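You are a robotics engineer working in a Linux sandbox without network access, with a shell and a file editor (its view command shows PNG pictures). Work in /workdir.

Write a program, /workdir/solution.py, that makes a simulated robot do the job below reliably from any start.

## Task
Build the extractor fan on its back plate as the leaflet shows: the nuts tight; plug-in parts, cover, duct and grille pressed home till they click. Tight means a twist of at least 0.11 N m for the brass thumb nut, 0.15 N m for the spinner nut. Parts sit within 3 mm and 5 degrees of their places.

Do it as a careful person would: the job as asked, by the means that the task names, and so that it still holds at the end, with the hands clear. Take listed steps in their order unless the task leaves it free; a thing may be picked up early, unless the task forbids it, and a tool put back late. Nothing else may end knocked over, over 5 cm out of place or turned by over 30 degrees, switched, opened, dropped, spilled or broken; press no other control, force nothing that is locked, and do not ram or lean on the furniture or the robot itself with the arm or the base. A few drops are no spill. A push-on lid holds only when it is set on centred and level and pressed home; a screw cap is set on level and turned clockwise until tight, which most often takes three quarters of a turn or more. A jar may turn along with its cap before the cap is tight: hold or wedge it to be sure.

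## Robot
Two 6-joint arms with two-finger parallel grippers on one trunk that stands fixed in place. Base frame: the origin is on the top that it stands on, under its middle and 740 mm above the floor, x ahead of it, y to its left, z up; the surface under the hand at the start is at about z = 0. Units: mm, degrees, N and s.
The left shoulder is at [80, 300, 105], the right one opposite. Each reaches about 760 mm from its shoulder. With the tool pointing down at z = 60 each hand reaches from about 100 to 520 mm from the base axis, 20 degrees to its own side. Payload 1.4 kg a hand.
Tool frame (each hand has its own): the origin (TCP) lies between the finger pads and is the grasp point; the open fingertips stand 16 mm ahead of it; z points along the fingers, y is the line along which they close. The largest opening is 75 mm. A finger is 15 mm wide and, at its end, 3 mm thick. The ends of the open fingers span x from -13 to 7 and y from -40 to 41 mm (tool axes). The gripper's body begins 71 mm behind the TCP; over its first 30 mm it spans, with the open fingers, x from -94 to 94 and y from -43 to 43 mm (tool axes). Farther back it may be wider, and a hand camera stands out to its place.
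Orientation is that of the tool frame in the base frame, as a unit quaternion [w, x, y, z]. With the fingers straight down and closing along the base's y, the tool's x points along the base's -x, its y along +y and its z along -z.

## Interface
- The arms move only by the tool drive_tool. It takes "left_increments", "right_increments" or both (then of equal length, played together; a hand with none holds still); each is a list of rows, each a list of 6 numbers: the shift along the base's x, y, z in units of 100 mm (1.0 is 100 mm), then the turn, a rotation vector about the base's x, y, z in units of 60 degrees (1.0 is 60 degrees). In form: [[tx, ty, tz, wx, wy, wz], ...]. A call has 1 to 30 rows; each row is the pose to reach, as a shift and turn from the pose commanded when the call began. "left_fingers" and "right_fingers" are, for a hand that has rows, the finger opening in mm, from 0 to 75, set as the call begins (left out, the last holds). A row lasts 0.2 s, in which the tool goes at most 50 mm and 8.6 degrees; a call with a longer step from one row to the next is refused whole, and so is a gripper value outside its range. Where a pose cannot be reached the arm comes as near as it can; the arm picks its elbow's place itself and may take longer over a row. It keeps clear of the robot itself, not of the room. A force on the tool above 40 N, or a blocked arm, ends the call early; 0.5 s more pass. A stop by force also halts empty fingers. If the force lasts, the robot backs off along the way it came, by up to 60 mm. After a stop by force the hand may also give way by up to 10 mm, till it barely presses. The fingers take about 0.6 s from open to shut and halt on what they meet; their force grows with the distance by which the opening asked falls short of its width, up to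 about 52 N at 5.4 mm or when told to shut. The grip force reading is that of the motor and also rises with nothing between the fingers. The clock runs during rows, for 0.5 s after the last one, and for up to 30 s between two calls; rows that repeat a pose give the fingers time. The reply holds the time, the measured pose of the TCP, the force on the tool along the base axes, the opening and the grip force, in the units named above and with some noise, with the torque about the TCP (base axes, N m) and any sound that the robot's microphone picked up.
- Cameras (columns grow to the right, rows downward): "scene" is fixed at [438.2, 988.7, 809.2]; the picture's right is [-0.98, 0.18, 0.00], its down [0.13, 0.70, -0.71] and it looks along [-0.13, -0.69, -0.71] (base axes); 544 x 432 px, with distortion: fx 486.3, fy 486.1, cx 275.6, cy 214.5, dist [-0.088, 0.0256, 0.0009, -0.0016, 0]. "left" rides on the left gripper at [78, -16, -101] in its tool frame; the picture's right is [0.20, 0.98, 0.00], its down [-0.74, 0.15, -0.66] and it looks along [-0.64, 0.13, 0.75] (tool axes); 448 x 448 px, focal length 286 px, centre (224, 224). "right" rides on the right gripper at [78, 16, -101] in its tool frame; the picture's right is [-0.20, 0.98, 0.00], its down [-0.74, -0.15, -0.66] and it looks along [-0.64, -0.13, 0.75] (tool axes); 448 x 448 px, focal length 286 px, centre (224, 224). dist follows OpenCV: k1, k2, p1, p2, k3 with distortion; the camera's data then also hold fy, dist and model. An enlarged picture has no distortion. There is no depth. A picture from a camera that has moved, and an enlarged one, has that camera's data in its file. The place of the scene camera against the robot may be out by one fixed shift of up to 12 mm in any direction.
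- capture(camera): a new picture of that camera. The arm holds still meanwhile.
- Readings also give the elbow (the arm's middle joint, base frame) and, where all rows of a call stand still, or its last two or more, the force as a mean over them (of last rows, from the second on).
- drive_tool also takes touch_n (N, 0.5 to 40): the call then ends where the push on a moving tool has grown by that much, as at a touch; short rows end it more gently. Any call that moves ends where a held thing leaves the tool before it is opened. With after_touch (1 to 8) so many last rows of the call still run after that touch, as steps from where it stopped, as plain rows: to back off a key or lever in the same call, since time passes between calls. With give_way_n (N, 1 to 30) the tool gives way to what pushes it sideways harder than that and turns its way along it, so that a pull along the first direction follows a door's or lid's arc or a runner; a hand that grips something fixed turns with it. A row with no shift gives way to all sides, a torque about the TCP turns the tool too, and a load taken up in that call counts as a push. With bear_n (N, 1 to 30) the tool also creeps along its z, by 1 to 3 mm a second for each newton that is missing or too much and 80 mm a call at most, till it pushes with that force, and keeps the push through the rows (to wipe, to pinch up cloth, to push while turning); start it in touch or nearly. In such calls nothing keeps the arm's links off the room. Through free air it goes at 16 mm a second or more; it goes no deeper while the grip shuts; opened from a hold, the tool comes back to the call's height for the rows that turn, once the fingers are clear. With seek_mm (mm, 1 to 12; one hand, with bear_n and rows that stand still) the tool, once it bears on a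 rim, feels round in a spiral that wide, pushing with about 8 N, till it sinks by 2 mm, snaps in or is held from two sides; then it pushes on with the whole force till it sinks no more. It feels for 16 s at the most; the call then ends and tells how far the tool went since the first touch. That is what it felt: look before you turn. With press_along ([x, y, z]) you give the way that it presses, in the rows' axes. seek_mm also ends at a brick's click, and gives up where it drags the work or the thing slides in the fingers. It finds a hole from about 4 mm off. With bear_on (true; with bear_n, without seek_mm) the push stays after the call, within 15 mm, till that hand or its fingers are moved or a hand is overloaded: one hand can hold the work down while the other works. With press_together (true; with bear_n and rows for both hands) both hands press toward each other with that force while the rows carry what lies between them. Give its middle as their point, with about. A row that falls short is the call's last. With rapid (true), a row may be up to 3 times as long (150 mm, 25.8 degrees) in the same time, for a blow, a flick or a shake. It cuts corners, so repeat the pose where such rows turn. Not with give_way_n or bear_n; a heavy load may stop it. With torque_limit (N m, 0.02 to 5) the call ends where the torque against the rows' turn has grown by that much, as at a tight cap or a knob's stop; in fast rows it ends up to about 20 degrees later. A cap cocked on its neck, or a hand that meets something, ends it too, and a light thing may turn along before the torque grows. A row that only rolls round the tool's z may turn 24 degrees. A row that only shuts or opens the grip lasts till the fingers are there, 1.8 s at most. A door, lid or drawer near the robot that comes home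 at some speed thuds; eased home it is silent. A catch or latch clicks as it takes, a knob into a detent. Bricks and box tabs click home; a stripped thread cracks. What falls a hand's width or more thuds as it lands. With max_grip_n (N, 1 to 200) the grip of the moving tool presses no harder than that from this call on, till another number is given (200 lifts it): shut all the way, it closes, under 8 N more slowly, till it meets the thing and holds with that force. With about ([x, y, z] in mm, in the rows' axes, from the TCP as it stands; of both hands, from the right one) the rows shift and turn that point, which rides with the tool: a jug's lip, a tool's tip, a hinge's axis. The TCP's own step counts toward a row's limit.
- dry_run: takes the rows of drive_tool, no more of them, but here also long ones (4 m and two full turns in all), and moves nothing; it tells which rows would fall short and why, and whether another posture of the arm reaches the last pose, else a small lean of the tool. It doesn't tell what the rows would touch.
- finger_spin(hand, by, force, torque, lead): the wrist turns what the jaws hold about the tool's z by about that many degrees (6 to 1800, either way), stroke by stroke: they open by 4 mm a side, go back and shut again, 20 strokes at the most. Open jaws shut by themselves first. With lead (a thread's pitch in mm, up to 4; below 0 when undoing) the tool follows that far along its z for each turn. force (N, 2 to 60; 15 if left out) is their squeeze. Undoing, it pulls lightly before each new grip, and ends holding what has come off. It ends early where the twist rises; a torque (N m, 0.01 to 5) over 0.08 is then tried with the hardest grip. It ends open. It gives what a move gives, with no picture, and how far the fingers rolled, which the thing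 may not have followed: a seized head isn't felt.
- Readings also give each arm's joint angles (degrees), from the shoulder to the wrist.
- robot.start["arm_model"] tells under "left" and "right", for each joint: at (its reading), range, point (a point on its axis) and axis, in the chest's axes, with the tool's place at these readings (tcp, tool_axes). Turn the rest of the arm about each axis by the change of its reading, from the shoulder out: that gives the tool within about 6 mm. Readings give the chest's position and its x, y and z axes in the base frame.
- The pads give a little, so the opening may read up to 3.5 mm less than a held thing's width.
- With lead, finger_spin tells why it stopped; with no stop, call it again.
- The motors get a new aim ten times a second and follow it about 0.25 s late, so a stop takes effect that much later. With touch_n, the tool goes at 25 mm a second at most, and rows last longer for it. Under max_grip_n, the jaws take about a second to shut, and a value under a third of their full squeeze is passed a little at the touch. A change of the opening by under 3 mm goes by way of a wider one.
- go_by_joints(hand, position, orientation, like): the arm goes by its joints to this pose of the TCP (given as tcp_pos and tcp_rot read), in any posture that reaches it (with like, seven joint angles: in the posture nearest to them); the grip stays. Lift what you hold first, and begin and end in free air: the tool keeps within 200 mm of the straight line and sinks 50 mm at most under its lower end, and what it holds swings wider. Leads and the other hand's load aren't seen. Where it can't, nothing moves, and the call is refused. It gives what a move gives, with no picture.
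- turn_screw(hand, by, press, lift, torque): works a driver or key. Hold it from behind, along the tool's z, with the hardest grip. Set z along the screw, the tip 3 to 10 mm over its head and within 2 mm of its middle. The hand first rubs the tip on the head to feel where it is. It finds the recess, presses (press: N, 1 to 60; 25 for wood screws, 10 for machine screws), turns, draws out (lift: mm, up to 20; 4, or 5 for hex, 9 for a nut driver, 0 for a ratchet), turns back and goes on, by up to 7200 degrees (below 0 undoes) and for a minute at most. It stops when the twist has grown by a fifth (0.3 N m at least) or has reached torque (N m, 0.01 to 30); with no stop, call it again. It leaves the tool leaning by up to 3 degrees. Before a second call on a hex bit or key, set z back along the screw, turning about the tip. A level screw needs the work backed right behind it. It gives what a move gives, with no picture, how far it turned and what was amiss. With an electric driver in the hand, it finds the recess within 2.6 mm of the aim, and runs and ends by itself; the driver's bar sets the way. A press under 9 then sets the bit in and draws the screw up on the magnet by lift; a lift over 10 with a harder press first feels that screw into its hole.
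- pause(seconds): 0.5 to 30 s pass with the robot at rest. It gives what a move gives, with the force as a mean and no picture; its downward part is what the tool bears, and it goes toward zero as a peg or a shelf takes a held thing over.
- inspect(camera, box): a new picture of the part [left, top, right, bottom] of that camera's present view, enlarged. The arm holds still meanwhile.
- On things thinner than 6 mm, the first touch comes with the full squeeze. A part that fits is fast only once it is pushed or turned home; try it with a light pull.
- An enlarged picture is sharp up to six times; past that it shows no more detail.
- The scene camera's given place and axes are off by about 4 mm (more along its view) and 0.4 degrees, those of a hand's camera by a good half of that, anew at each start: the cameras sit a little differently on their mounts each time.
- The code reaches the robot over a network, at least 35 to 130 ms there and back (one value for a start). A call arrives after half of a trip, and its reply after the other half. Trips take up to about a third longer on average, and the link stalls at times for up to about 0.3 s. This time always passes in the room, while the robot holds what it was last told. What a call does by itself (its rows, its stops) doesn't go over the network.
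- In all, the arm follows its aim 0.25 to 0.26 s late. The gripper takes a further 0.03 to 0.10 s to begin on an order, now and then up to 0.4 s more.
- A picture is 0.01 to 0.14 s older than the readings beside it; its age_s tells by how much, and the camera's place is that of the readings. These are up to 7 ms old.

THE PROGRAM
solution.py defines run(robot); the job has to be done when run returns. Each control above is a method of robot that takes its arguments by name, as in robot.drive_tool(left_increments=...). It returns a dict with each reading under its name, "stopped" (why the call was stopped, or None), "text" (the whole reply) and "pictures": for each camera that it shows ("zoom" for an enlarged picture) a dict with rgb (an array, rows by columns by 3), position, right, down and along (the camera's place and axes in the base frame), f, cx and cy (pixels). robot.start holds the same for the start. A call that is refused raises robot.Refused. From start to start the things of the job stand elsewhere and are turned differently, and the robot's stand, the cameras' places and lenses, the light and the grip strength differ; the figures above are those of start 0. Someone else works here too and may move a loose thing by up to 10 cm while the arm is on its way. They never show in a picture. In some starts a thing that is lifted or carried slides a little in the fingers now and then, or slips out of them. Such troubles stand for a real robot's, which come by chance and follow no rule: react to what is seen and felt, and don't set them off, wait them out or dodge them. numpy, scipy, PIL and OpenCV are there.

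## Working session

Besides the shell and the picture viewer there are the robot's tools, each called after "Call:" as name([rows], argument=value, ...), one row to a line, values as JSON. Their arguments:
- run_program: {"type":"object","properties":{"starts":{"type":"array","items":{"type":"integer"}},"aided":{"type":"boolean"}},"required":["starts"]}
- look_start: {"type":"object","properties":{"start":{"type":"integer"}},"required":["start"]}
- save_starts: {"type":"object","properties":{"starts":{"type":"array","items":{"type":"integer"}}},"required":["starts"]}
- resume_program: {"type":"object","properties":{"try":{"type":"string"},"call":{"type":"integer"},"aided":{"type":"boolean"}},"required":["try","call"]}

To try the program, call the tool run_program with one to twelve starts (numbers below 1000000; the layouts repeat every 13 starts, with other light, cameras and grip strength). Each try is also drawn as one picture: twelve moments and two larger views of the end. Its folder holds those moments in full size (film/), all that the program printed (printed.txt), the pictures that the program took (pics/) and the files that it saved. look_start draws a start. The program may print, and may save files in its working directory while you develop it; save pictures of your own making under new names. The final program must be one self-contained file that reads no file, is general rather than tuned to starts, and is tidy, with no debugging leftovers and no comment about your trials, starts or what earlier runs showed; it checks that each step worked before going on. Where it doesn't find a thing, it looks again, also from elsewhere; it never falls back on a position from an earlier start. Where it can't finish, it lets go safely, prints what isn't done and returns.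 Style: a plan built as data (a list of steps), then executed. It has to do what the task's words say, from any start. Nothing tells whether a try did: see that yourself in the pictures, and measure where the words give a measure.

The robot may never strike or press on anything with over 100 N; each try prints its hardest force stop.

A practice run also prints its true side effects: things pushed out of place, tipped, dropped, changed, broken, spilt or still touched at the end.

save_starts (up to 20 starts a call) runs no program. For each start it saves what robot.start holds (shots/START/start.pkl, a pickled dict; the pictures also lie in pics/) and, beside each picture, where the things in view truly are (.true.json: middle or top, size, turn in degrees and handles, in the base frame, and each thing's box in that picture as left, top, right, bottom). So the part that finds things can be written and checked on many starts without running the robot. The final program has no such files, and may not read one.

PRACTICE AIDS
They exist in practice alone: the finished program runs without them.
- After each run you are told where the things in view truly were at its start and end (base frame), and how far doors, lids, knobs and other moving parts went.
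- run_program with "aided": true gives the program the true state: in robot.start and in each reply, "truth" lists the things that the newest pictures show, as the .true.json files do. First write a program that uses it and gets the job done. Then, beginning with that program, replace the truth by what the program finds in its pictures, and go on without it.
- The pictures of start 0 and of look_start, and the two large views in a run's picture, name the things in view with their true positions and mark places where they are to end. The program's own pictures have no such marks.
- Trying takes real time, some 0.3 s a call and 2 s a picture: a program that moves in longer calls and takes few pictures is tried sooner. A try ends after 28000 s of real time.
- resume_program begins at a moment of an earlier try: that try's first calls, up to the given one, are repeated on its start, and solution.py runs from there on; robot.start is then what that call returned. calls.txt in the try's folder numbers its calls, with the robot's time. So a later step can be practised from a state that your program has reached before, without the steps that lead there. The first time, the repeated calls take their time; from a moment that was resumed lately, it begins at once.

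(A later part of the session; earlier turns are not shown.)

```bash
cd /workdir; cat src/j_survey.py
```

```text
# ---------------------------------------------------------------------------------------------- finding things

LEAFLET_FACE = np.array([(x, -96.5 + 151.5 * s, 265 * s) for x in range(-205, 206, 10) for s in np.linspace(0.01, 0.99, 30)])
LIKELY, SURE = 0.3, 0.5


@dataclass(eq=False)
class Look:
    """A wide picture of the table, with the posture of the robot as it was taken."""
    arm: Arm
    q: np.ndarray
    opening: float
    balls: np.ndarray
    view: View = None

    @property
    def camera(self):
        return self.arm.chain.camera(self.q)

    @property
    def hand(self):
        return Body(hand_model(round(self.opening)), self.arm.chain.tool(self.q), unsure=True)

    def hidden(self, bodies, rays):
        """For rays from the camera, whether the robot or one of the bodies is in the way."""
        eye = self.camera[:3, 3]
        to_balls = self.balls[:, :3] - eye
        along = rays @ to_balls.T
        return ((cast([self.hand] + bodies, eye, rays)[2] >= 0)
                | ((along > 0) & (norm(to_balls) ** 2 - along ** 2 < (self.balls[:, 3] + 8) ** 2)).any(1))

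    def sees(self, point, bodies):
        """Whether a point is in plain sight."""
        local = carry(inverse(self.camera), point)
        return norm(local[:2]) < 0.72 * local[2] and not self.hidden(bodies, unit(point - self.camera[:3, 3])[None])[0]

    def shows(self, bodies):
        """How well each cell of the table is shown."""
        shown = clearness(self.camera)
        near = np.flatnonzero(shown)
        shown[near] *= np.where(self.hidden(bodies, unit(CELLS[near] - self.camera[:3, 3])), 0.1, 1)
        return shown

    def unexplained(self, bodies):
        """A mask of the pixels that show neither the robot nor one of the bodies."""
        grid = np.mgrid[1.5:WIDE_SIZE:4, 1.5:WIDE_SIZE:4].T
        hidden = self.hidden(bodies, self.view.rays(grid.reshape(-1, 2)) @ self.camera[:3, :3].T).reshape(grid.shape[:2])
        return cv2.dilate(np.kron(hidden, np.ones((4, 4))), np.ones((7, 7))) == 0

    def evidence(self, hues, unexplained):
        """A picture that is 1 where one of some hues shows, -1 where the bare table shows, and 0 elsewhere."""
        masks = self.view.hues
        return (sum(masks[hue] for hue in hues) - masks["table"].astype(int)).astype(np.float32) * unexplained

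    def bare(self, body, unexplained):
        """The share of a body in whose place the picture shows the bare table."""
        local = carry(inverse(self.camera) @ body.T, body.model.cloud)
        pixels = self.view.project(local)
        pixels = pixels[self.view.holds(pixels) & (local[:, 2] > 20)].round().astype(int)
        size = 2 * int(5 * self.view.f / norm(local.mean(0))) + 3
        table = cv2.erode(self.view.hues["table"].astype(np.uint8), np.ones((size, size))) & unexplained
        return table[pixels[:, 1], pixels[:, 0]].sum() / len(local)

    def overlap(self, body, evidence, reach):
        """Slides a body's shape over the evidence by up to reach pixels. Gives the best agreement, and the body there."""
        view, camera = self.view, self.camera
        local = carry(inverse(camera) @ body.T, body.model.corners)
        pixels = view.project(local).clip(-40, WIDE_SIZE + 40)
        step = max(1.0, np.ptp(pixels, axis=0).max() / 40)
        pad, size = int(reach / step), (np.ptp(pixels, axis=0) / step).astype(int) + 10
        grid = pixels.min(0) + step * (np.mgrid[-pad:size[0] + pad, -pad:size[1] + pad].T - 4)
        own = grid[pad:pad + size[1], pad:pad + size[0]]
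        inside = cast([body], camera[:3, 3], view.rays(own.reshape(-1, 2)) @ camera[:3, :3].T)[2].reshape(size[::-1]) >= 0
        if local[:, 2].min() < 20 or not inside.any():
            return 0.0, body
        near, far = (cv2.dilate(inside.astype(np.float32), np.ones((n, n))) for n in (3, 7))
        shape = inside / inside.sum() - (far - near) / max((far - near).sum(), 1)
        scores = cv2.matchTemplate((view.sample(grid, evidence) * view.holds(grid)).astype(np.float32),
                                   shape.astype(np.float32), cv2.TM_CCORR)
        _, score, _, best = cv2.minMaxLoc(scores)
        at = view.project(carry(inverse(camera), body.middle)) + step * (np.array(best) - pad)
        return score / 2, body.moved(pose(view.spot(camera, at, body.middle[2]) - body.middle))

    def trial(self, kind, rest, seed, evidence, reach, others):
        """The part that best explains the evidence around a pixel, lying in some way."""
        at = self.view.spot(self.camera, seed, carry(rest, kind.model.middle)[2])
        period = kind.period if rest[2, 2] > 0.5 else 360
        yaws = np.linspace(0, period, max(6, int(period * kind.model.reach / 700)) if period else 1, endpoint=False)
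        bodies = [Body(kind.model, standing(*at[:2], yaw) @ rest) for yaw in yaws]
        score, body = max((self.overlap(body, evidence, reach) for body in bodies), key=lambda option: option[0])
        if score < 0.3:
            return None
        body = self.overlap(body, evidence, 6)[1]
        result = fit([self.view], self.camera, body, [self.hand] + others, pose(body.middle), [6, 6, 1, 0.2, 0.2, 12], [5, 3, 2, 1])
        T = result.move @ body.T @ inverse(rest)
        score = self.overlap(body.moved(result.move), evidence, 0)[0]
        nearness = min(1, 1.1 - norm(at - self.camera[:3, 3]) / 2500)
        return Part(kind, standing(*T[:2, 3], yaw_of(T)) @ rest, score * result.match * nearness)

    def parts(self, kinds, others, unexplained):
        """Parts of some kinds that may be in this picture besides the other bodies."""
        camera = self.camera
        for kind in kinds:
            evidence = self.evidence(kind.hues, unexplained)
            for patch in patches(cv2.morphologyEx((evidence > 0).astype(np.uint8), cv2.MORPH_OPEN, np.ones((2, 2))), 25):
                spots = self.view.spot(camera, patch, kind.model.middle[2])
                near = (norm(spots - camera[:3, 3]) < 620) & (abs(spots - CELLS.mean(0)) < np.ptp(CELLS, axis=0) / 2 + 40).all(1)
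                if near.sum() < 25:
                    continue
                width = self.view.f * kind.bulk / np.median(carry(inverse(camera), spots[near])[:, 2])
                if not 0.3 < near.sum() / width ** 2 < (5 if kind.bulk < 40 else 20):
                    continue
                reach = max(width / 2, 10)
                tiles = np.unique((patch[near] - patch[near].min(0)) // int(3.5 * reach), axis=0, return_inverse=True)[1].ravel()
                for tile in np.flatnonzero(np.bincount(tiles) > 0.25 * width ** 2):
                    part = self.trial(kind, np.eye(4), patch[near][tiles == tile].mean(0), evidence, reach, others)
                    if part:
                        yield part

    def leaflets(self):
        """Poses of the leaflet that the straight borders of the bare table suggest."""
        view, camera = self.view, self.camera
        table = cv2.morphologyEx(view.hues["table"].astype(np.uint8), cv2.MORPH_OPEN, np.ones((5, 5)))
        for contour in cv2.findContours(table, cv2.RETR_LIST, cv2.CHAIN_APPROX_NONE)[0]:
            corners = cv2.approxPolyDP(contour, 2.5, True)[:, 0]
            for ends in zip(corners, np.roll(corners, -1, 0)):
                a, b = sorted(view.spot(camera, np.array(ends), 0), key=lambda p: -np.arctan2(*(p - camera[:3, 3])[1::-1]))
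                if norm(ends[0] - ends[1]) > 35 and 50 < norm(b - a) < 470 and view.holds(np.mean(ends, 0), 5):
                    for corner, x in ((a, -210), (b, 210)):
                        yield standing(*corner[:2], np.degrees(np.arctan2(*(b - a)[1::-1]))) @ standing(-x, 96.5)

    def printed(self, others, leaflets):
        """For each pose of the leaflet, how much of its face shows print rather than a plain surface or the table."""
        blue = tone(self.view.smooth[..., 2])
        busy = cv2.blur(abs(blue - cv2.blur(blue, (7, 7))), (15, 15)) > 0.03
        evidence = np.where(self.view.hues["table"], -2, np.where(busy, 1, -0.5)) * self.unexplained(others)
        local = np.array([carry(inverse(self.camera) @ T, LEAFLET_FACE) for T in leaflets])
        pixels = self.view.project(local)
        return (self.view.sample(pixels, evidence.astype(np.float32)) * self.view.holds(pixels) * (local[..., 2] > 20)).mean(1)


def gaze(chain, target, yaw, pitch, lean, distance):
    """Joint angles at which the camera sees a target from a distance, in the part of its picture above the fingers."""
    out = target - chain.base
    R = turn(Z * np.degrees(np.arctan2(out[1], out[0]))) @ turn(-Y * pitch) @ turn(X * lean) @ turn(Z * yaw) @ DOWN
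    return chain.solve(pose(target - R @ carry(chain.mount, distance * unit(np.array([0, -0.45, 1.0]))), R), 4.0)


@lru_cache(None)
def lookouts(name):
    """Postures from which an arm can look over the table, and how well each one shows each cell."""
    chain, postures, shown = Chain(name, FLAW_MEAN), [], []
    for azimuth, r, z, tilt, yaw in product(range(-75, 91, 15), (200, 270, 350, 430), (160, 240), (0, 15, 30, 45), (-100, -50, 0, 50, 100)):
        azimuth *= -chain.side
        q = chain.solve(pose(chain.base + r * heading(azimuth) + z * Z, turn(Z * azimuth) @ turn(-Y * tilt) @ turn(Z * yaw) @ DOWN), 5.0)
        if q is not None:
            postures.append(q)
            shown.append(clearness(chain.camera(q)))
    return np.array(postures), np.array(shown)


def clearness(camera):
    """How well a hand's camera shows each cell of the table: near, from above, and clear of the fingers."""
    local = carry(inverse(camera), CELLS)
    u, v = (local[:, :2] / np.maximum(local[:, 2:], 1)).T
    steep = (camera[2, 3] - CELLS[:, 2]) / norm(local)
    return ((abs(u) < 0.7) & (v > -0.7) & (v < 0.75 * abs(u) - 0.1) & (v < 0.35)) * np.clip(
        np.minimum((640 - norm(local)) / 340, (steep - 0.35) / 0.3), 0, 1)


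class Surveyor(Bench):
    """Finds the things on the table, and the flaws of the arms."""

    def __init__(self, robot):
        super().__init__(robot)
        self.looks = []

    def outlook(self, arm, q, opening):
        other = self.other(arm)
        return Look(arm, q, opening, np.vstack([arm_balls(other.chain, other.q), arm_balls(arm.chain, q)[10:]]))

    def look(self, arm):
        look = replace(self.outlook(arm, arm.q, arm.opening), view=arm.picture())
        self.looks.append(look)
        self.unseen *= 1 - 0.85 * look.shows(self.scenery())
        return look

    def interest(self):
        """How much each cell is worth a look: where a part may be, and most where one has been seen badly."""
        reach = np.min([norm(CELLS - arm.chain.base) for arm in self.arms], 0)
        chance = np.clip((780 - reach) / 100, 0, 1)
        if self.plate is not None:
            chance *= 0.1 + around(self.plate[:3, 3], 300)
        taken = self.scenery(but=[part for part in self.loose if part.merit < SURE])
        chance *= np.min([body.model.distance(carry(inverse(body.T), CELLS - 6 * Z)) for body in taken], 0) > 8
        return self.unseen * (chance + sum(150 * (1 - part.merit) ** 4 * around(part.T[:3, 3], 25) for part in self.loose))

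    def look_around(self, interest, arms):
        """Looks from the free posture that shows most of the cells of interest and has not been used lately."""
        options = []
        for arm in arms:
            postures, shown = lookouts(arm.name)
            ease = 1 / (1 + abs(postures - arm.q).max(1) / 300)
            for look in self.looks:
                ease *= (look.arm is not arm) | (abs(postures - look.q).max(1) > 20)
            space = self.space(arm)
            for k in islice((k for k in np.argsort(-ease * (shown @ interest)) if space.free(postures[k], 30, 100)), 25):
                options.append((ease[k] * self.outlook(arm, postures[k], 10).shows(self.scenery()) @ interest, arm, postures[k]))
        for _, arm, q in sorted(options, key=lambda option: -option[0]):
            if self.way(arm, q):
                self.travel(arm, q, None if arm.held else 10)
                return self.look(arm)
        raise Trouble("there is no place to look from")

    def lacking(self, kind):
        """How many parts of a kind are neither fitted, nor held, nor seen well."""
        sure = [part for part in self.loose if part.merit >= SURE] + self.fitted + [arm.held for arm in self.arms if arm.held]
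        return kind.count - sum(part.kind is kind for part in sure)

    def notice(self, look):
        """Brings the list of loose parts up to date with a look."""
        others = self.fixtures() + self.assembly(True) + [arm.held.body(arm.tool, True) for arm in self.arms if arm.held]
        unexplained = look.unexplained(others)
        for part in self.loose:
            bare = look.bare(part.body(), unexplained)
            if part.merit >= SURE > part.merit * (1 - bare) ** 2:
                self.unseen = np.maximum(self.unseen, 3 * around(part.T[:3, 3], 70))
            part.merit *= (1 - bare) ** 2
        kinds = [kind for kind in KINDS.values() if sum(part.kind is kind for part in self.fitted) < kind.count]
        self.sift(list(look.parts(kinds, others, unexplained)), look)

    def sift(self, found, look):
        """Keeps those of the known and the newly found parts that no better one clashes with."""
        old, self.loose, eye = self.loose, [], look.camera[:3, 3]
        for part in sorted(old + found, key=lambda part: -part.merit):
            body, better = part.body(), [other.body() for other in self.loose]
            if part.merit < LIKELY or distance_to(better, carry(body.T, body.model.cloud)) < 0:
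                continue
            if part in old or part.merit > 0.7 or cast(better, eye, unit(body.middle - eye)[None])[2][0] < 0:
                self.loose.append(part)

    def measure_loose(self, arm, part, span):
        """Fits a loose part to a close picture, beginning from several turns of it. Gives its pose and the fit."""
        model, camera = part.kind.model, arm.camera
        view = self.close_view(arm, carry(part.T, np.vstack([model.corners + span * d for d in (X, -X, Y, -Y)])))
        others = [self.hand(arm)] + self.scenery(but=[part], unsure=True)
        best, period = (part.T, Fit(np.eye(4), 0, 0, np.ones(6))), part.kind.period
        for yaw in period * np.array([0, 1, -1, 2, -2, 3][:6 if period else 1]) / 6:
            body = Body(model, part.T @ standing(0, 0, yaw))
            body = body.moved(slid_across(view, camera, body, others, body.middle, span))
            result = fit([view], camera, body, others, pose(body.middle), [5, 5, 3, 0.3, 0.3, 6], [3, 2, 1.2, 0.8])
            if result.match > best[1].match + 0.02:
                best = result.move @ body.T, result
        return best

    def look_closer(self, look):
        """Takes enlarged pictures of the doubtful parts that the newest look shows."""
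        for part in self.loose:
            if part.merit < SURE and self.lacking(part.kind) > 0 and look.sees(part.body().middle, self.scenery(but=[part])):
                T, found = self.measure_loose(look.arm, part, 12)
                if found.match > 0.62:
                    part.T, part.merit = standing(*T[:2, 3], yaw_of(T)), found.match
                else:
                    part.merit *= 0.8
        self.sift([], look)

    def search(self, wanted, tries):
        """Looks around, so many times at the most, for as long as something is wanted."""
        for _ in range(tries):
            if not wanted():
                break
            look = self.look_around(self.interest(), self.arms)
            self.notice(look)
            self.look_closer(look)

    def find(self, kind):
        """The loose parts of a kind, the one that was seen best first."""
        def found():
            return sorted((part for part in self.loose if part.kind is kind and part.merit >= SURE), key=lambda part: -part.merit)

        self.search(lambda: not found(), 30)
        if not found():
            raise Stuck(f"no {kind.name} is to be seen")
        return found()

    def find_leaflet(self):
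        """Puts the leaflet where all looks so far agree with it best, if they show enough of it."""
        self.leaflet = None
        leaflets = [T for look in self.looks for T in look.leaflets() if 450 < T[0, 3] < 950]
        if leaflets:
            merits = sum(look.printed(self.scenery(unsure=True), leaflets) for look in self.looks)
            if merits.max() > 1.0:
                self.leaflet = leaflets[merits.argmax()]

    def sight_plate(self, look):
        """Adds a picture to those that gauge its arm, if it shows the plate."""
        found = acquire_plate(look.view, look.camera, look.arm.chain.mount, look.opening, self.gauge.plate)
        if found:
            self.gauge.sightings.append(Sighting(look.arm, look.q, found[0], found[1].spread, found[1].match))
            self.gauge.solve()
            self.plate = self.gauge.plate

    def viewpoints(self, arm, target):
        """Free postures from which an arm's camera looks down at a point."""
        space = self.space(arm)
        ways = product((0, -35, 35, -70, 70, -100, 100), (0, 15, 30, 45), (0, -20, 20), (220, 280, 340))
        return [q for q in (gaze(arm.chain, target, *way) for way in ways)
                if space.free(q, 30, 60) and unit(arm.chain.camera(q)[:3, 3] - target)[2] > 0.55]

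    def calibrate(self, arm, wanted):
        """Looks at the plate from postures that differ as much as they can."""
        options = self.viewpoints(arm, carry(self.plate, (25, 0, DECK)))
        for _ in range(wanted + 5):
            taken = [s.q for s in self.gauge.sightings if s.arm is arm]
            if len(taken) >= wanted or not options:
                break
            novelty = [min(norm((q - old) * (1, 1, 1, 1, 1.5, 0.5)) for old in taken or [arm.q]) for q in options]
            q = options.pop(np.argmax(novelty))
            if self.way(arm, q):
                self.travel(arm, q)
                self.sight_plate(self.look(arm))

    def survey(self):
        """Finds the plate, the leaflet and the parts, keeping out of the room that has not been seen yet."""
        for arm in self.arms:
            arm.anchor()
            arm.follow([self.space(arm).raised(arm.q, 140, 300), PARKED], fingers=10)
        for _ in range(25):
            if self.plate is None:
                self.sight_plate(self.look_around(self.interest() * (0.2 + around(400 * X, 200)), self.arms))
        if self.plate is None:
            raise Stuck("the back plate is not to be seen")
        for arm in self.arms:
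            self.park(self.other(arm))
            self.calibrate(arm, 3)
        for _ in range(8):
            self.find_leaflet()
            if self.leaflet is not None:
                break
            self.look_around(self.interest() * (CELLS[:, 0] > 450), self.arms)
        self.unknown = [LOW_AIR]
        for arm, views in ((self.right, 5), (self.left, 6)):
            self.park(self.other(arm))
            self.calibrate(arm, views)
        self.find_leaflet()
        for look in self.looks:
            self.notice(look)
        self.unseen = np.prod([1 - 0.85 * look.shows(self.scenery()) for look in self.looks], 0)
        self.looks = deque(self.looks, 12)
        self.search(lambda: any(self.lacking(kind) > 0 for kind in KINDS.values()), 20)
        self.unknown = []
```

```bash
cd /workdir; cat src/k_handling.py src/m_plan.py
```

```text
# ---------------------------------------------------------------------------------------------- handling

# Ways in which a part may have slid or swung between the fingers.
SLIPS = [twist(np.array([x, 0, z, 0, swing, 0.0])) for x, z, swing in
         ((0, 0, 0), (0, 5, 0), (0, -4, 0), (5, 0, 0), (-5, 0, 0), (0, 0, 10), (0, 0, -10), (0, 10, 0), (0, 15, 0))]
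POOR = 0.35  # A model that matches a picture less well than this is not where the thing is.


def limit_cost(q):
    """Grows as joints come near their limits."""
    return np.maximum(0, 10 - room_of(q)).sum() + abs(q[5]) / 25


def way_cost(space, poses, least):
    """The cost of passing through some poses of the tool; infinite if one is out of reach or has too little room."""
    joints = [space.arm.chain.solve(T, 3.0) for T in poses]
    if any(q is None for q in joints):
        return np.inf
    clear = np.inf
    for q in joints:
        clear = min(clear, space.measure(q)[0])
        if clear < least:
            return np.inf
    return max(limit_cost(q) for q in joints) + 40 / (clear + 1)


class Handler(Surveyor):
    """Picks parts up and puts them down."""

    def __init__(self, robot):
        super().__init__(robot)
        self.failed_grips = []

    def grip_cost(self, arm, part, grip, but=(), least=3.0):
        poses = [grip.on(part.T, grip.back * share) for share in (0, 0.5, 1)]
        alike = sum(hand is arm and norm(gap(T, poses[0])) < 25 for hand, T in self.failed_grips)
        return grip.cost + 20 * alike + way_cost(self.space(arm, grip.opening, [part, *but], False), poses, least)

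    def choose_grip(self, arm, part, onward=lambda grip: 0.0, but=()):
        """The best grip on a loose part, or None; onward tells the cost of what is to follow with a grip."""
        options, least = [], np.inf
        for grip in grips_of(part.kind):
            if grip.cost >= least:
                break
            if arm.chain.solve(grip.on(part.T)) is not None and grip.fits and grip.cost + onward(grip) < least:
                options.append((onward(grip) + self.grip_cost(arm, part, grip, but), grip))
                least = min(least, options[-1][0])
        for cost, grip in sorted(options, key=lambda option: option[0])[:3]:
            space = replace(self.space(arm, grip.opening, [part, *but]), load=Body(part.kind.model, inverse(grip.T)))
            if cost < np.inf and space.route(arm.chain.solve(grip.on(part.T, grip.back)), PARKED):
                return grip
        return None

    def choose_hand(self, part, but=()):
        """The arm that grips a part best, and its grip."""
        options = [(arm, self.choose_grip(arm, part, but=but)) for arm in self.arms]
        return min((option for option in options if option[1]), key=lambda option: option[1].cost, default=(None, None))

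    def fit_held(self, arm, view, others, prior, spans, start=None):
        """Fits the held part to a picture. Gives its pose in the tool's frame, and the match."""
        tool, T = arm.tool, arm.held.T if start is None else start
        result = fit([view], arm.camera, Body(arm.held.kind.model, tool @ T), [self.hand(arm)] + others,
                     tool @ pose(T[:3, 3]), prior, spans)
        return inverse(tool) @ result.move @ tool @ T, result.match

    def watch_held(self, arm, view, others):
        """Follows the held part if it has slid or swung between the fingers. Gives how well it matches the picture."""
        self.check_hold(arm)
        held = arm.held
        match = self.fit_held(arm, view, others, [0.01] * 6, [0.8])[1]
        if match < 0.7 * held.merit:
            fits = [self.fit_held(arm, view, others, [4, 1, 4, 0.5, 8, 0.5], [4, 2.5, 1.5, 1, 0.6], slip @ held.T)
                    for slip in SLIPS]
            T, better = max(fits, key=lambda option: option[1])
            if better > max(0.7 * held.merit, match + 0.2):
                held.T, held.merit, match = T, better, better
        return match

    def held_view(self, arm):
        corners = arm.held.kind.model.corners
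        return self.close_view(arm, carry(arm.tool @ arm.held.T, np.vstack([corners - 5, corners + 5])))

    def doubt(self, part, spread):
        """Takes note that a loose part may be anywhere within about so many mm."""
        part.merit, self.unseen = LIKELY, np.maximum(self.unseen, 3 * around(part.T[:3, 3], spread))

    def reach_for(self, arm, part, grip):
        """Brings the open hand before a loose part and measures it from there. Gives its pose."""
        name, planned = part.kind.name, grip.on(part.T)
        self.travel(arm, arm.chain.solve(grip.on(part.T, grip.back), 1.0), grip.opening)
        T, result = self.measure_loose(arm, part, 14)
        there = result.match > SURE
        if there:
            part.T, part.merit = standing(*T[:2, 3], yaw_of(T if part.kind.period else part.T)), 1.0
        else:
            self.doubt(part, 70)
        self.notice(self.look(arm))
        if not there or part not in self.loose:
            self.failed_grips.append((arm, planned))
            raise Trouble(f"the {name} is not where it was")
        part.merit = 0.7
        if norm(gap(planned, grip.on(part.T))) > 20 or self.grip_cost(arm, part, grip, least=0.5) == np.inf:
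            raise Trouble(f"the {name} needs another grip")
        return shifted(part.T, Z * T[2, 3])

    def pick(self, arm, part, grip):
        """Grips a loose part and lifts it clear; one that cannot be made out in the fingers is set back."""
        T = self.reach_for(arm, part, grip)
        self.slide(arm, shifted(grip.on(T), Z * 3))
        arm.lower(arm.trim(grip.on(T), np.array([0, 0, TIP - 4]), 0.6, lean=0.7, turn_within=1.0, above=2.0))
        arm.grip(grip.width + 3, 2)
        arm.grip(0, 4, max_grip_n=200)
        arm.hold, taken_at = grip, arm.tool
        if max(1.2, grip.width - 5) < arm.opening < grip.width + 3:
            arm.held = Part(part.kind, inverse(taken_at) @ T @ grip.askew, 0.8)
            arm.held.T[1, 3] = inverse(grip.T)[1, 3]
            self.loose.remove(part)
            self.slide(arm, backed(taken_at, grip.back))
            view, others = self.held_view(arm), self.scenery(unsure=True)
            arm.held.T = self.fit_held(arm, view, others, [3, 1.5, 2, 0.7, 1.5, 1.5], [4, 2.5, 1.5, 1, 0.6])[0]
            arm.held.merit = self.watch_held(arm, view, others)
            if arm.held.merit > POOR:
                return
            self.slide(arm, taken_at, 6.0)
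            self.loose.append(part)
        self.failed_grips.append((arm, grip.on(part.T)))
        self.doubt(part, 50)
        self.let_go(arm, grip.opening)
        raise Trouble(f"the fingers have no good hold on the {part.kind.name}")

    def let_go(self, arm, opening):
        """Opens the fingers and draws them back."""
        arm.relax()
        arm.held = None
        arm.grip(max(arm.opening, arm.hold.width) + 1, 3)
        arm.grip(opening, 2)
        self.slide(arm, backed(arm.tool, arm.hold.back))

    def free_spots(self, arm, kind):
        """Places for a part on the table, those first that are roomy and handy for this arm and the left one."""
        radius, height = kind.model.high[1:]
        things, assembly, merits, spots = self.scenery(), self.assembly(), {}, []
        for x, y in product(range(100, 601, 20), range(-300, 561, 20)):
            points = np.array([[x, y, 4.0], [x, y, 20.0]])
            awkward = sum(weight * max(0, abs(norm(points[0] - hand.chain.base) - 320) - 70)
                          for hand, weight in ((self.left, 0.4), (arm, 0.2)))
            if awkward < 100:
                room = min(distance_to(things, points, radius, 70), distance_to(assembly, points, radius + height / 3, 70))
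                if room > 15:
                    merits[x, y] = room - awkward
        for x, y in sorted(merits, key=merits.get, reverse=True):
            if all(norm(spot - (x, y)) > 35 for spot in spots):
                spots.append(np.array([x, y]))
        return spots

    def choose_spot(self, arm, suits):
        """The held part as it would stand on the best free spot where it suits."""
        held, grip = arm.held, arm.hold
        space = self.space(arm, grip.opening, loaded=False)
        for spot in self.free_spots(arm, held.kind)[:80]:
            places = [standing(*spot, yaw) for yaw in range(0, 360, 15)]
            costs = [way_cost(space, [backed(T @ inverse(held.T), grip.back * s) for s in (0, 1)], 8.0) for T in places]
            for k in np.argsort(costs)[:4]:
                part = Part(held.kind, places[k], 0.7)
                if costs[k] < np.inf and suits(part):
                    return part
        raise Trouble(f"there is no free spot for the {held.kind.name}")

    def put_down(self, arm, suits=lambda part: True):
        """Stands the held part on a free spot where it suits."""
        held, grip = arm.held, arm.hold
        part = self.choose_spot(arm, suits)
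        self.travel(arm, arm.chain.solve(backed(part.T @ inverse(held.T), grip.back), 1.0))
        self.watch_held(arm, self.held_view(arm), self.scenery(unsure=True))
        self.notice(self.look(arm))
        goal = part.T @ inverse(held.T)
        if way_cost(self.space(arm, grip.opening), [goal], 2.0) == np.inf:
            raise Trouble(f"the spot for the {held.kind.name} will not do")
        self.slide(arm, shifted(goal, Z * 3))
        arm.lower(arm.trim(shifted(goal, -2 * Z), held.T[:3, 3], 3.0, lean=1.0, turn_within=3.0, above=5.0))
        self.check_hold(arm)
        rest = arm.tool @ held.T
        part.T = standing(*rest[:2, 3], yaw_of(rest))
        self.loose.append(part)
        self.let_go(arm, grip.opening)

    def bring_near(self, part, suits, patience=2):
        """Moves a loose part to a free spot where it suits; parts that are in the way of the hand go first."""
        self.park(self.left)
        arm, grip = self.choose_hand(part)
        if grip is None and patience:
            arm, grip = self.choose_hand(part, but=self.loose)
            for other in [other for other in self.loose if grip and other is not part]:
                if self.grip_cost(arm, part, grip, [rest for rest in self.loose if rest is not other]) == np.inf:
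                    self.bring_near(other, lambda moved: norm(moved.T[:2, 3] - part.T[:2, 3]) > 150, patience - 1)
            arm, grip = self.choose_hand(part)
        if grip is None:
            self.doubt(part, 70)
            raise Trouble(f"no hand can grip the {part.kind.name}")
        self.park(self.other(arm))
        self.pick(arm, part, grip)
        self.put_down(arm, suits)
        self.park(self.right)


# ---------------------------------------------------------------------------------------------- the job

PLAN = [
    *(Step("grommet", stud + DECK * Z, 35, 25, "laid") for stud in STUDS),
    Step("motor", (0, 0, DECK + 2), 33, 15, "laid"),
    *(Step("thumb nut", stud + (DECK + 13) * Z, 24, 12, "screwed", rest=6, pitch=1.0, twist=0.11) for stud in STUDS),
    Step("damp sensor", (SOCKET_X, -40, DECK), 18, 6.3, "pressed"),
    Step("timer", (SOCKET_X, 0, DECK), 18, 6.3, "pressed"),
    Step("capacitor", (SOCKET_X, 40, DECK), 18, 6.3, "pressed"),
    Step("cover", (SOCKET_X, 0, DECK), 42, 4.6, "pressed"),
    Step("impeller", (0, 0, DECK + 38), 51, 42, "laid", onto="motor"),
    Step("spinner nut", (0, 0, DECK + 68), 21, 12, "screwed", onto="motor", rest=7.5, pitch=1.25, twist=0.15),
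    Step("duct", (0, 0, DECK), 96, 6, "pressed"),
    Step("grille", (0, 0, DECK + 84.2), 18, 7.8, "let go and pressed", rest=3.5, push=0),
]


def run(robot):
    fitter, left_to_do = Fitter(robot), list(PLAN)
    try:
        fitter.survey()
        while left_to_do:
            fitter.carry_out(left_to_do[0])
            print("fitted:", left_to_do.pop(0).name)
    except (Stuck, Trouble, robot.Refused) as trouble:
        print(f"Stopped: {trouble}. Not done: {', '.join(step.name for step in left_to_do)}.")
    fitter.withdraw()
```

```bash
cd /workdir; cat src/l_fitting.py; cat dev/wrap.py
```

```text
# ---------------------------------------------------------------------------------------------- fitting

@dataclass(eq=False)
class Step:
    """One part to fit, with its foot at a place in the plate's frame.

    It comes straight down from `start` mm over its seat, meets its guide at `entry` mm, and slides down to `rest`
    mm with a push of some N. The guide belongs to the plate, or to the fitted part `onto`. As its finish it is
    "laid" there, "pressed" till it clicks, "let go and pressed" from above, or "screwed" down a thread of some
    pitch till it holds a twist (N m).
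    """
    name: str
    at: tuple
    start: float
    entry: float
    finish: str
    onto: str = None
    rest: float = 0.0
    push: float = 3.0
    pitch: float = 1.0
    twist: float = 0.0

    @property
    def kind(self):
        return KINDS[self.name]

    @property
    def seat(self):
        return pose(self.at)


SCREW_TILT = -15  # A hand that leans so has its wrist over the nut, and turns it with the wrist alone.

WRIST_DRAG = 0.09  # N m that the wrist's own friction adds to a twist

PRESSES = (4, 8, 12, 17, 24)  # N

# Where a part feels for its guide, along and across the camera's line of sight.
PROBES = ((0, 0), (0.8, 0), (-0.8, 0), (0, 0.8), (0, -0.8), (1.7, 0), (-1.7, 0))


def screw_yaw(T):
    """The turn about the vertical of a tool that leans as it does for screwing."""
    return yaw_of(T @ pose(R=turn(Y * SCREW_TILT) @ DOWN).T)


class Fitter(Handler):
    """Brings parts home on the plate with the left hand. `work` is the plate's pose as that hand sees it just now."""

    def stroke_range(self, step):
        """The longest range of yaw, from its counter-clockwise end, through which the hand can turn a nut."""
        grip = next(grip for grip in grips_of(step.kind) if grip.tilt == SCREW_TILT)
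        space, yaws = self.space(self.left, grip.width + 9, loaded=False), np.arange(0, 360, 4)
        turns = [[self.plate @ step.seat @ standing(0, 0, yaw - screw_yaw(grip.T), height) @ grip.T
                  for height in (0, step.rest)] for yaw in yaws]
        free = [way_cost(space, poses, 2.5) < np.inf for poses in turns]
        lengths = [next(n for n in range(len(yaws)) if not free[k - n]) for k in range(len(yaws))]
        if max(lengths) < 12:
            raise Trouble(f"there is no room to turn the {step.name}")
        first = yaws[np.argmax(lengths)]
        return first, first - 4 * (max(lengths) - 1)

    def seating(self, step):
        """A function that gives, for a grip, the least cost of fitting the part with it and the part's pose for that."""
        known = {}
        first, last = self.stroke_range(step) if step.finish == "screwed" else (0, 0)

        def cost_of(T, grip):
            key = (T[:3].round(1) + 0.0).tobytes()
            if key not in known:
                poses = [shifted(self.plate @ T, Z * h) for h in (0, step.entry, step.start)]
                known[key] = way_cost(self.space(self.left, grip.width + 8, loaded=False),
                                      poses + [backed(poses[0], grip.back)], 1.5)
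            return known[key]

        @lru_cache(None)
        def best(grip):
            seats = [step.seat @ standing(0, 0, yaw) for yaw in np.arange(0, 360, step.kind.period or 12)]
            if step.finish == "screwed":
                seats = [seat for seat in seats
                         if grip.tilt == SCREW_TILT and (first - screw_yaw(seat @ grip.T)) % 360 < first - last]
            if abs(grip.tilt) > 31 or abs(yaw_of(grip.askew)) > 1:
                seats = []
            return min(((cost_of(seat @ grip.T, grip), seat) for seat in seats), key=lambda option: option[0],
                       default=(np.inf, None))

        return best

    def fetch(self, step):
        """Gets a part into the left hand, by way of a free spot if need be. Gives the pose that it is to have."""
        self.park(self.right)
        seating = self.seating(step)

        def direct(part):
            return self.choose_grip(self.left, part, lambda grip: seating(grip)[0])

        for _ in range(3):
            parts = self.find(step.kind)
            self.park(self.right)
            for part in parts:
                grip = direct(part)
                if grip:
                    self.pick(self.left, part, grip)
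                    return seating(grip)[1]
            self.bring_near(min(parts, key=lambda part: min(norm(part.T[:3, 3] - arm.chain.base) for arm in self.arms)), direct)
        raise Trouble(f"the left hand cannot take the {step.name}")

    def sight(self, step, seat, doubt):
        """Fits the plate, whose place is in doubt by so many mm, to new pictures. Gives the pictures."""
        arm = self.left
        corners, entry = step.kind.model.corners, self.work @ seat @ pose(Z * step.entry)
        points = carry(entry, corners * (1, 1, 0)), carry(arm.tool @ arm.held.T if arm.held else self.work @ seat, corners)
        views = [arm.picture(), self.close_view(arm, np.vstack(points))]
        plate, others = Body(PLATE, self.work), self.hiding() + [part.body(self.work, True) for part in self.fitted]
        found = fit(views, arm.camera, plate, others, entry, doubt * np.repeat([1, 0.27], 3), [2 * doubt, 1.5, 1.2, 0.8])
        if found.match < 0.65:
            plate = plate.moved(slid_across(views[0], arm.camera, plate, others, plate.middle, 15))
            found = fit(views, arm.camera, plate, others, entry, np.repeat([6, 1.5], 3), [7, 5, 3, 2, 1.2, 0.8])
        if found.match < 0.55:
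            raise Trouble("the back plate cannot be made out")
        self.work = found.move @ plate.T
        if arm.held:
            assembly = [Body(PLATE, self.work)] + [part.body(self.work) for part in self.fitted]
            if self.watch_held(arm, views[1], assembly) < POOR / 2:
                raise Trouble(f"the {step.name} cannot be made out in the fingers")
        return views

    def hiding(self):
        arm = self.left
        return [self.hand(arm)] + [part.body(unsure=True) for part in self.loose] + ([arm.held.body(arm.tool, True)] if arm.held else [])

    def fit_fitted(self, part, views, doubt):
        """Fits a part on the plate to some pictures. Gives its pose in the plate's frame, and the fit."""
        rest = [Body(PLATE, self.work)] + [other.body(self.work) for other in self.fitted if other is not part]
        found = fit(views, self.left.camera, part.body(self.work), self.hiding() + rest, self.work @ part.T, doubt, [2, 1.2, 0.8])
        return inverse(self.work) @ found.move @ self.work @ part.T, found

    def over(self, seat, height):
        """The tool's pose at which the held part stands at a height over a seat; a round part may keep its turn."""
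        held, seat = self.left.held, self.work @ seat
        yaw = 0 if held.kind.period else yaw_of(inverse(seat) @ self.left.tool @ held.T)
        return seat @ standing(0, 0, yaw, height) @ inverse(held.T)

    def height(self, seat):
        return (inverse(self.work @ seat) @ self.left.tool @ self.left.held.T)[2, 3]

    def bear(self, goal, force, point):
        """Takes the tool toward a pose while a point of it pushes down with a force."""
        arm = self.left
        q = arm.chain.solve(goal, -1.0)
        if q is None:
            raise Trouble("the left arm cannot reach")
        self.check_move(arm, arm.push(q, -force * Z, point, 4 + int(norm(gap(arm.tool, goal)[:3]) / 4)))

    def bear_down(self, seat, height, force):
        """Pushes the held part toward a height over its seat."""
        self.bear(self.over(seat, height), force, self.left.held.T[:3, 3])

    def approach(self, step, seat):
        """Brings the held part close over its guide. Gives its seat, which follows the part that it goes onto."""
        arm, self.work = self.left, self.plate
        self.travel(arm, arm.chain.solve(shifted(self.plate @ seat, Z * step.start) @ inverse(arm.held.T), 0.5))
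        views = self.sight(step, seat, 2.0)
        for guide in (part for part in self.fitted if part.kind.name == step.onto):
            T, found = self.fit_fitted(guide, views, [0.7, 0.7, 0.1, 0.1, 0.1, 1.0])
            if found.match > 0.5 and found.count > 60:
                guide.T = T
            seat = shifted(seat, (guide.T[:3, 3] - seat[:3, 3]) * (1, 1, 0))
        if step.start > step.entry + 20:
            self.slide(arm, self.over(seat, step.entry + 14), 10.0)
            self.sight(step, seat, 1.5)
        return seat

    def sink(self, step, seat):
        """Pushes the held part down from the mouth of its guide. Gives whether it went as far as it should."""
        if step.finish == "pressed":
            for force in PRESSES:
                if self.left.sounds or force > 12 and self.height(seat) > step.entry - 3:
                    break
                self.bear_down(seat, 0, force)
            return self.left.latched
        for height in sorted({max(step.entry - 8, step.rest), step.rest}, reverse=True):
            self.bear_down(seat, height, step.push)
            if self.height(seat) > height + 1 + step.entry / 5:
                return False
        return True

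    def insert(self, step, seat):
        """Sets the held part into its guide and pushes it down; where it stands on the rim, it tries a little aside."""
        arm = self.left
        sight = unit(carry(inverse(self.work), arm.camera[:3, 3]) * (1, 1, 0) - seat[:3, 3] * (1, 1, 0))
        for along, across in PROBES:
            aim = shifted(seat, along * sight + across * np.cross(Z, sight))
            self.slide(arm, self.over(aim, step.entry + 5), 8.0)
            for _ in range(2):
                self.sight(step, seat, 0.8)
                shoulder = arm.trim(self.over(aim, step.entry), arm.held.T[:3, 3], 0.25, above=4.0)
            if norm((inverse(self.work @ aim) @ arm.tool @ arm.held.T)[:2, 3]) > 3:
                continue
            arm.sounds.clear()
            arm.lower(shoulder + 1.3 * (step.push > 0))
            if self.sink(step, seat):
                return
            arm.relax()
        raise Trouble(f"the {step.name} does not go in")

    def screw(self, step, seat):
        """Turns the held nut down by long strokes, gripped too lightly to do harm, and tightens it by short, firm ones."""
        arm, grip, axis = self.left, self.left.hold, self.work @ pose(seat[:3, 3])
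        opening, (first, last) = grip.width + 9, self.stroke_range(step)
        arm.held = None

        def yaw():
            return first + 30 - (first + 30 - screw_yaw(inverse(axis) @ arm.tool)) % 360

        def stroke(end, spin, fingers, wait=4, **options):
            """Turns the hand about the nut. Gives how far it turned clockwise, and the twist that it ended with."""
            start, height = yaw(), max(0, step.rest - step.pitch * turned / 360)
            path = [arm.chain.solve(axis @ standing(0, 0, angle - screw_yaw(grip.T), height) @ grip.T, -1.0)
                    for angle in np.linspace(start, end, int(abs(end - start) / 4) + 2)]
            if any(q is None for q in path):
                self.let_go(arm, opening)
                raise Trouble(f"the hand cannot turn the {step.name}")
            path = [q + arm.strain(-1.5 * Z * (fingers == 0), np.zeros(3), q) for q in path]
            rows = arm.rows_along(path, 50, spin)
            if arm.drive(path[:1] * wait + rows + rows[-1:] * 2, fingers, **options):
                arm.grip(opening)
                arm.anchor()
            return start - yaw(), arm.reply["left_moment"][2] - WRIST_DRAG

        turned, due, misses, twists = 0, 360 * step.rest / step.pitch - 15, 0, []
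        while turned < 720 * step.rest / step.pitch and misses < 3:
            if turned < due - 10:
                by, twist = stroke(max(last, yaw() - due + turned), 7.4, 0, max_grip_n=3800 * step.twist / grip.width)
                due, twists = turned if twist > 0.7 * step.twist else due, []
            else:
                by, twist = stroke(yaw() - (5 if twists and twists[-1] > step.twist else 10), 3, 0, 0 if twists else 6, max_grip_n=200)
                twists.append(twist)
            turned += by
            held = abs(arm.opening - grip.width) < 5
            if held and twists and (twist > 2 * step.twist or len(twists) > 4 and min(twists[-5:]) > 1.3 * step.twist):
                return
            if len(twists) > 7 and max(twists[-4:]) < 0.6 * step.twist:
                due = turned + 180
            if not held:
                due, misses = turned, misses + 1
            if not held or yaw() < last + (10 if twists else 40):
                stroke(first, 11, opening, rapid=True)
                twists = []
        self.let_go(arm, opening)
        raise Trouble(f"the {step.name} does not get tight")

    def press_on(self, step, seat):
        """Presses a part home with the fingertips; were it gripped, its snap would pry its guide off the plate."""
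        arm, above = self.left, self.left.tool
        tips = np.array(min(([x, 0, TIP] for x in (FINGER[0][1], 7)), key=lambda tip: above[2, :3] @ tip))
        touching = shifted(above, carry(self.work @ seat, step.kind.model.high * Z) - carry(above, tips))
        arm.grip(4)
        self.slide(arm, shifted(touching, 6 * Z), 6.0)
        for force in PRESSES:
            if not arm.latched:
                self.bear(touching, force, tips)
        arm.relax()
        self.slide(arm, above, 8.0)
        if "pop" in arm.sounds and not arm.latched:
            raise Stuck(f"a catch under the {step.name} has let go")

    def take_back(self, held, held_at):
        """Grips a part again that has just been let go."""
        arm = self.left
        arm.grip(arm.hold.width + 9)
        self.slide(arm, held_at, 8.0)
        arm.grip(0, 5)
        arm.held = held

    def confirm(self, step, part):
        """Looks, from elsewhere too if need be, whether a part that has been let go sits in its place."""
        arm, others = self.left, None
        self.fitted.append(part)
        for _ in range(4):
            with suppress(Trouble):
                if others:
                    self.travel(arm, others.pop(len(others) // 2))
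                T, found = self.fit_fitted(part, self.sight(step, part.T, 1.5), [1, 1, 1, 0.5, 0.5, 3])
                if found.count > 30 and found.match > POOR and norm(T[:3, 3] - part.T[:3, 3]) < 3:
                    return
            others = others or self.viewpoints(arm, part.body(self.work).middle)
        self.fitted.remove(part)
        self.unseen = np.maximum(self.unseen, 3 * around(self.plate[:3, 3], 150))
        raise Trouble(f"the {step.name} is not in its place")

    def install(self, step):
        arm = self.left
        seat = self.approach(step, self.fetch(step))
        self.insert(step, seat)
        held, held_at = arm.held, arm.tool
        if step.finish == "screwed":
            self.screw(step, seat)
        self.let_go(arm, arm.hold.width + 9)
        if step.finish == "let go and pressed":
            self.press_on(step, seat)
        if step.finish.endswith("pressed") and not arm.latched:
            self.take_back(held, held_at)
            raise Trouble(f"the {step.name} does not stay latched")
        yaw = yaw_of(inverse(self.work) @ held_at @ held.T)
        self.confirm(step, Part(step.kind, seat @ standing(0, 0, yaw - yaw_of(seat))))

    def empty_hands(self):
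        """Gets both hands clear, and puts down what they hold."""
        for arm in self.arms:
            self.back_off(arm)
            if arm.held:
                self.put_down(arm)

    def carry_out(self, step):
        """Fits one part; after a mishap it starts afresh."""
        for _ in range(8):
            try:
                self.empty_hands()
                return self.install(step)
            except (Trouble, self.robot.Refused) as trouble:
                print(f"{step.name}: {trouble}")
        raise Stuck(f"the {step.name} cannot be fitted")

    def withdraw(self):
        """Puts down what is held, and takes the hands away from the work."""
        for action in (self.empty_hands, self.empty_hands, lambda: self.park(self.left), lambda: self.park(self.right)):
            try:
                action()
            except (Trouble, self.robot.Refused) as trouble:
                print(trouble)
"""Logging around the program: log.txt, dNNN.pkl (fits, drawn on demand by dev/d.py), states."""
from xlib import *
import traceback
G=dict(clock=0,n=0,pics=0,calls=0,b=None); fits=[]
def log(*a):
    with open('log.txt','a') as f: print('%5.0f'%G['clock'],*a,file=f)
def r1(v,n=1): return np.round(np.asarray(v,float),n)+0.0
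def hook(cls,name):
    old=getattr(cls,name)
    def deco(f):
        setattr(cls,name,lambda *a,**k:f(old,*a,**k)); return f
    return deco
@hook(Arm,'note')
def _(old,a,reply):
    old(a,reply); G['clock']=reply['clock']; G['calls']+=1; e=extra(a)
    if e and G['calls']>2 or reply.get('stopped'): log('      reply',a.name,'w',a.opening,r1(a.tool[:3,3]),'F',reply[a.name+'_wrist_force'],'|',reply['stopped'],'|',[x[:150] for x in e])
    return reply
@hook(Arm,'picture')
def _(old,a,box=None):
    v=old(a,box); G['pics']+=1; v.no=G['pics']; return v
@hook(Arm,'pulse')
def _(old,a,step):
    q=a.q; st=a.pulse_start.copy(); old(a,step); G['pulses']=G.get('pulses',0)+1
    open('pulses.txt','a').write(json.dumps([a.name,q.tolist(),step.tolist(),(a.q-q).tolist(),st.tolist(),a.held and a.held.kind.name])+'\n')
@hook(Arm,'follow')
def _(old,a,path,*p,**k):
    q0=a.q; r=old(a,path,*p,**k)
    if not r: open('lags.txt','a').write(json.dumps([a.name,a.held and a.held.kind.name,a.q.tolist(),(a.q-path[-1]).tolist(),np.sign(path[-1]-([q0]+list(path))[-2]).tolist(),(a.strain(Z,a.held.body().middle) if a.held else np.zeros(6)).tolist(),a.held and a.held.kind.weight])+'\n')
    return r
@hook(Arm,'trim')
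def _(old,a,goal,point,*p,**k):
    G['pulses']=0; r=old(a,goal,point,*p,**k); e=gap(goal@pose(point),a.tool@pose(point))
    log('    trim',G['pulses'],'pulses, off',r1(e)); return r
@hook(S,'fit')
def _(old,views,cam,t,o,*a):
    r=old(views,cam,t,o,*a); fits.append((views,cam,[t.moved(r.move)],o,r)); del fits[:-20]
    if t.model is PLATE: G['plate']=r; G['views']=views
    return r
KEY={id(m):k for k,m in MODELS.items()}|{id(PLATE):'plate',id(LEAFLET):'leaflet',id(MAST):'mast',id(ARM_FOOT):'foot'}
def dump(b,arm,views,targets):
    G['n']+=1; os.makedirs('d',exist_ok=True)
    with open('d/%03d.pkl'%G['n'],'wb') as f:
        pickle.dump(dict(pics=[v.no for v in views],cam=arm.camera,tool=arm.tool,opening=arm.opening,targets=[(KEY[id(t.model)],t.T) for t in targets],
            loose=[(p.kind.name,p.T) for p in b.loose],held=arm.held and (arm.held.kind.name,arm.held.T),work=b.work,fitted=[(p.kind.name,p.T) for p in b.fitted]),f)
    return 'd%03d'%G['n']
def listing(b): return ' '.join('%s(%.0f,%.0f|%.2f)'%(p.kind.name[:4],*p.T[:2,3],p.merit) for p in sorted(b.loose,key=lambda p:p.kind.name))
@hook(Surveyor,'look')
def _(old,b,arm):
    l=old(b,arm); log('    look',arm.name,'pic',l.view.no,r1(arm.camera[:3,3],0)); return l
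@hook(Surveyor,'notice')
def _(old,b,look):
    was=list(b.loose); old(b,look); f=lambda p:'%s(%.0f,%.0f|%.2f)'%(p.kind.name,*p.T[:2,3],p.merit)
    near=lambda p,L:any(q.kind is p.kind and norm(q.T[:2,3]-p.T[:2,3])<15 for q in L)
    new=[f(p) for p in b.loose if not near(p,was)]; gone=[f(p) for p in was if not near(p,b.loose)]
    if new or gone: log('    notice pic',look.view.no,'+',*new,'-',*gone)
@hook(Surveyor,'survey')
def _(old,b):
    G['b']=b; old(b); log('SURVEY',len(b.looks),'looks',len(b.gauge.sightings),'sightings; plate',r1(b.plate[:2,3]),r1(yaw_of(b.plate)),'leaflet',b.leaflet is not None and (r1(b.leaflet[:2,3]),r1(yaw_of(b.leaflet))),listing(b)); save(b,'survey')
@hook(Surveyor,'measure_loose')
def _(old,b,arm,part,span):
    fits.clear(); T,r=old(b,arm,part,span)
    log('   loose',part.kind.name,'m %.2f'%r.match,r.count,'moved',r1(gap(part.T,T)),dump(b,arm,fits[-1][0],[Body(part.kind.model,T)]) if fits else ''); return T,r
@hook(Handler,'pick')
def _(old,b,arm,part,grip):
    log('  pick',arm.name,part.kind.name,r1(part.T[:2,3],0),'tilt',grip.tilt,'skew',round(yaw_of(grip.askew))); old(b,arm,part,grip)
    log('   held w',arm.opening,'m %.2f'%arm.held.merit,'off',r1(gap(inverse(grip.T),arm.held.T)),dump(b,arm,fits[-1][0],[arm.held.body(arm.tool)]))
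@hook(Handler,'watch_held')
def _(old,b,arm,view,others):
    fits.clear(); T=arm.held.T; m=old(b,arm,view,others); G['held']=m
    if len(fits)>1: log('   WATCH m %.2f'%fits[0][4].match,'best %.2f'%max(f[4].match for f in fits[1:]),'moved',r1(gap(T,arm.held.T)),dump(b,arm,[view],[arm.held.body(arm.tool)]))
    return m
@hook(Handler,'put_down')
def _(old,b,arm,*a):
    log('  put_down',arm.name,arm.held.kind.name); old(b,arm,*a); log('   put at',r1(b.loose[-1].T[:2,3],0))
@hook(Fitter,'sight')
def _(old,b,step,seat,doubt):
    w=b.work; a=b.left; fits.clear()
    try: views=old(b,step,seat,doubt)
    except Trouble:
        log('   sight FAILED m %.2f'%G['plate'].match,dump(b,a,G['views'],[Body(PLATE,b.work)]+[p.body(b.work) for p in b.fitted]+([a.held.body(a.tool)] if a.held else []))); raise
    r=G['plate']
    d=dump(b,a,views,[Body(PLATE,b.work)]+[p.body(b.work) for p in b.fitted]+([a.held.body(a.tool)] if a.held else []))
    rel=inverse(b.work@seat)@a.tool@a.held.T if a.held else None
    log('   sight m %.2f'%r.match,r.count,'jump',r1(gap(w@seat,b.work@seat)[:3]),*(('held %.2f'%G['held'],'rel',r1(rel[:3,3]),'lean',r1(np.degrees(rel[:2,2])),'yaw %.1f'%yaw_of(rel)) if a.held else ()),d); return views
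@hook(Fitter,'fit_fitted')
def _(old,b,part,views,doubt):
    T,r=old(b,part,views,doubt); log('   fitted?',part.kind.name,'m %.2f'%r.match,r.count,'off',r1(gap(part.T,T)),'sd',r1(r.spread)); return T,r
@hook(Fitter,'bear_down')
def _(old,b,seat,h,force):
    a=b.left; old(b,seat,h,force); rel=inverse(b.work@seat)@a.tool@a.held.T
    log('   push to',h,force,'N -> rel',r1(rel[:3,3]),'F',a.reply['left_wrist_force'],'sounds',a.sounds,'w',a.opening)
@hook(Arm,'drive')
def _(old,a,aims,fingers=None,**k):
    r=old(a,aims,fingers,**k)
    if fingers==0 and not a.held and 'max_grip_n' in k and G.get('screw'): log('    stroke',k,'z %.1f'%a.tool[2,3],'q6 %.0f'%a.q[5],'w',a.opening,'g',a.reply[a.name+'_grasp_force'],'Mz',a.reply[a.name+'_moment'][2],[t for t in tru(a,'nut') if t[0][2]>30 and norm(t[0][:2]-a.tool[:2,3])<25])
    return r
@hook(Fitter,'install')
def _(old,b,step):
    log('STEP',PLAN.index(step),step.name)
    try: old(b,step)
    except (Stuck,Trouble,b.robot.Refused) as e: log('TROUBLE',repr(e),[f.name for f in traceback.extract_tb(e.__traceback__) if f.name not in('_','<lambda>')]); raise
    save(b,'s%02d'%PLAN.index(step),False)
@hook(Fitter,'screw')
def _(old,b,step,seat):
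    G['screw']=1
    try: old(b,step,seat)
    finally: G['screw']=0
class Stop(BaseException): pass
LIMIT=dict(clock=3300,tries=5)
@hook(Fitter,'empty_hands')
def _(old,b):
    G['tries']=G.get('tries',0)+1
    if G['clock']>LIMIT['clock']: log('TIME LIMIT'); raise Stop
    old(b)
    if G['tries']>LIMIT['tries'] and G.get('step'): raise Stop
@hook(Fitter,'carry_out')
def _(old,b,step):
    G['tries']=0; G['step']=1
    try: old(b,step)
    except Stop:
        if G['clock']>LIMIT['clock']: raise
        log('SKIPPED',step.name); print('SKIPPED',step.name); save(b,'skip%02d'%PLAN.index(step),False)
        if step.name in('motor',): raise
    finally: G['step']=0
def go(robot):
    S.print=lambda *a:(log('PRINT',*a),'fitted' in str(a[0])[:7] or print(*a))
    t=time.process_time()
    try: S.run(robot)
    except Stop: pass
    except BaseException:
        log('CRASH',traceback.format_exc())
        if G['b']: save(G['b'],'crash',False)
        raise
    log('END cpu %.0f'%(time.process_time()-t),G['calls'],'calls',G['pics'],'pics',__import__('resource').getrusage(0).ru_maxrss//1024,'MB')
```

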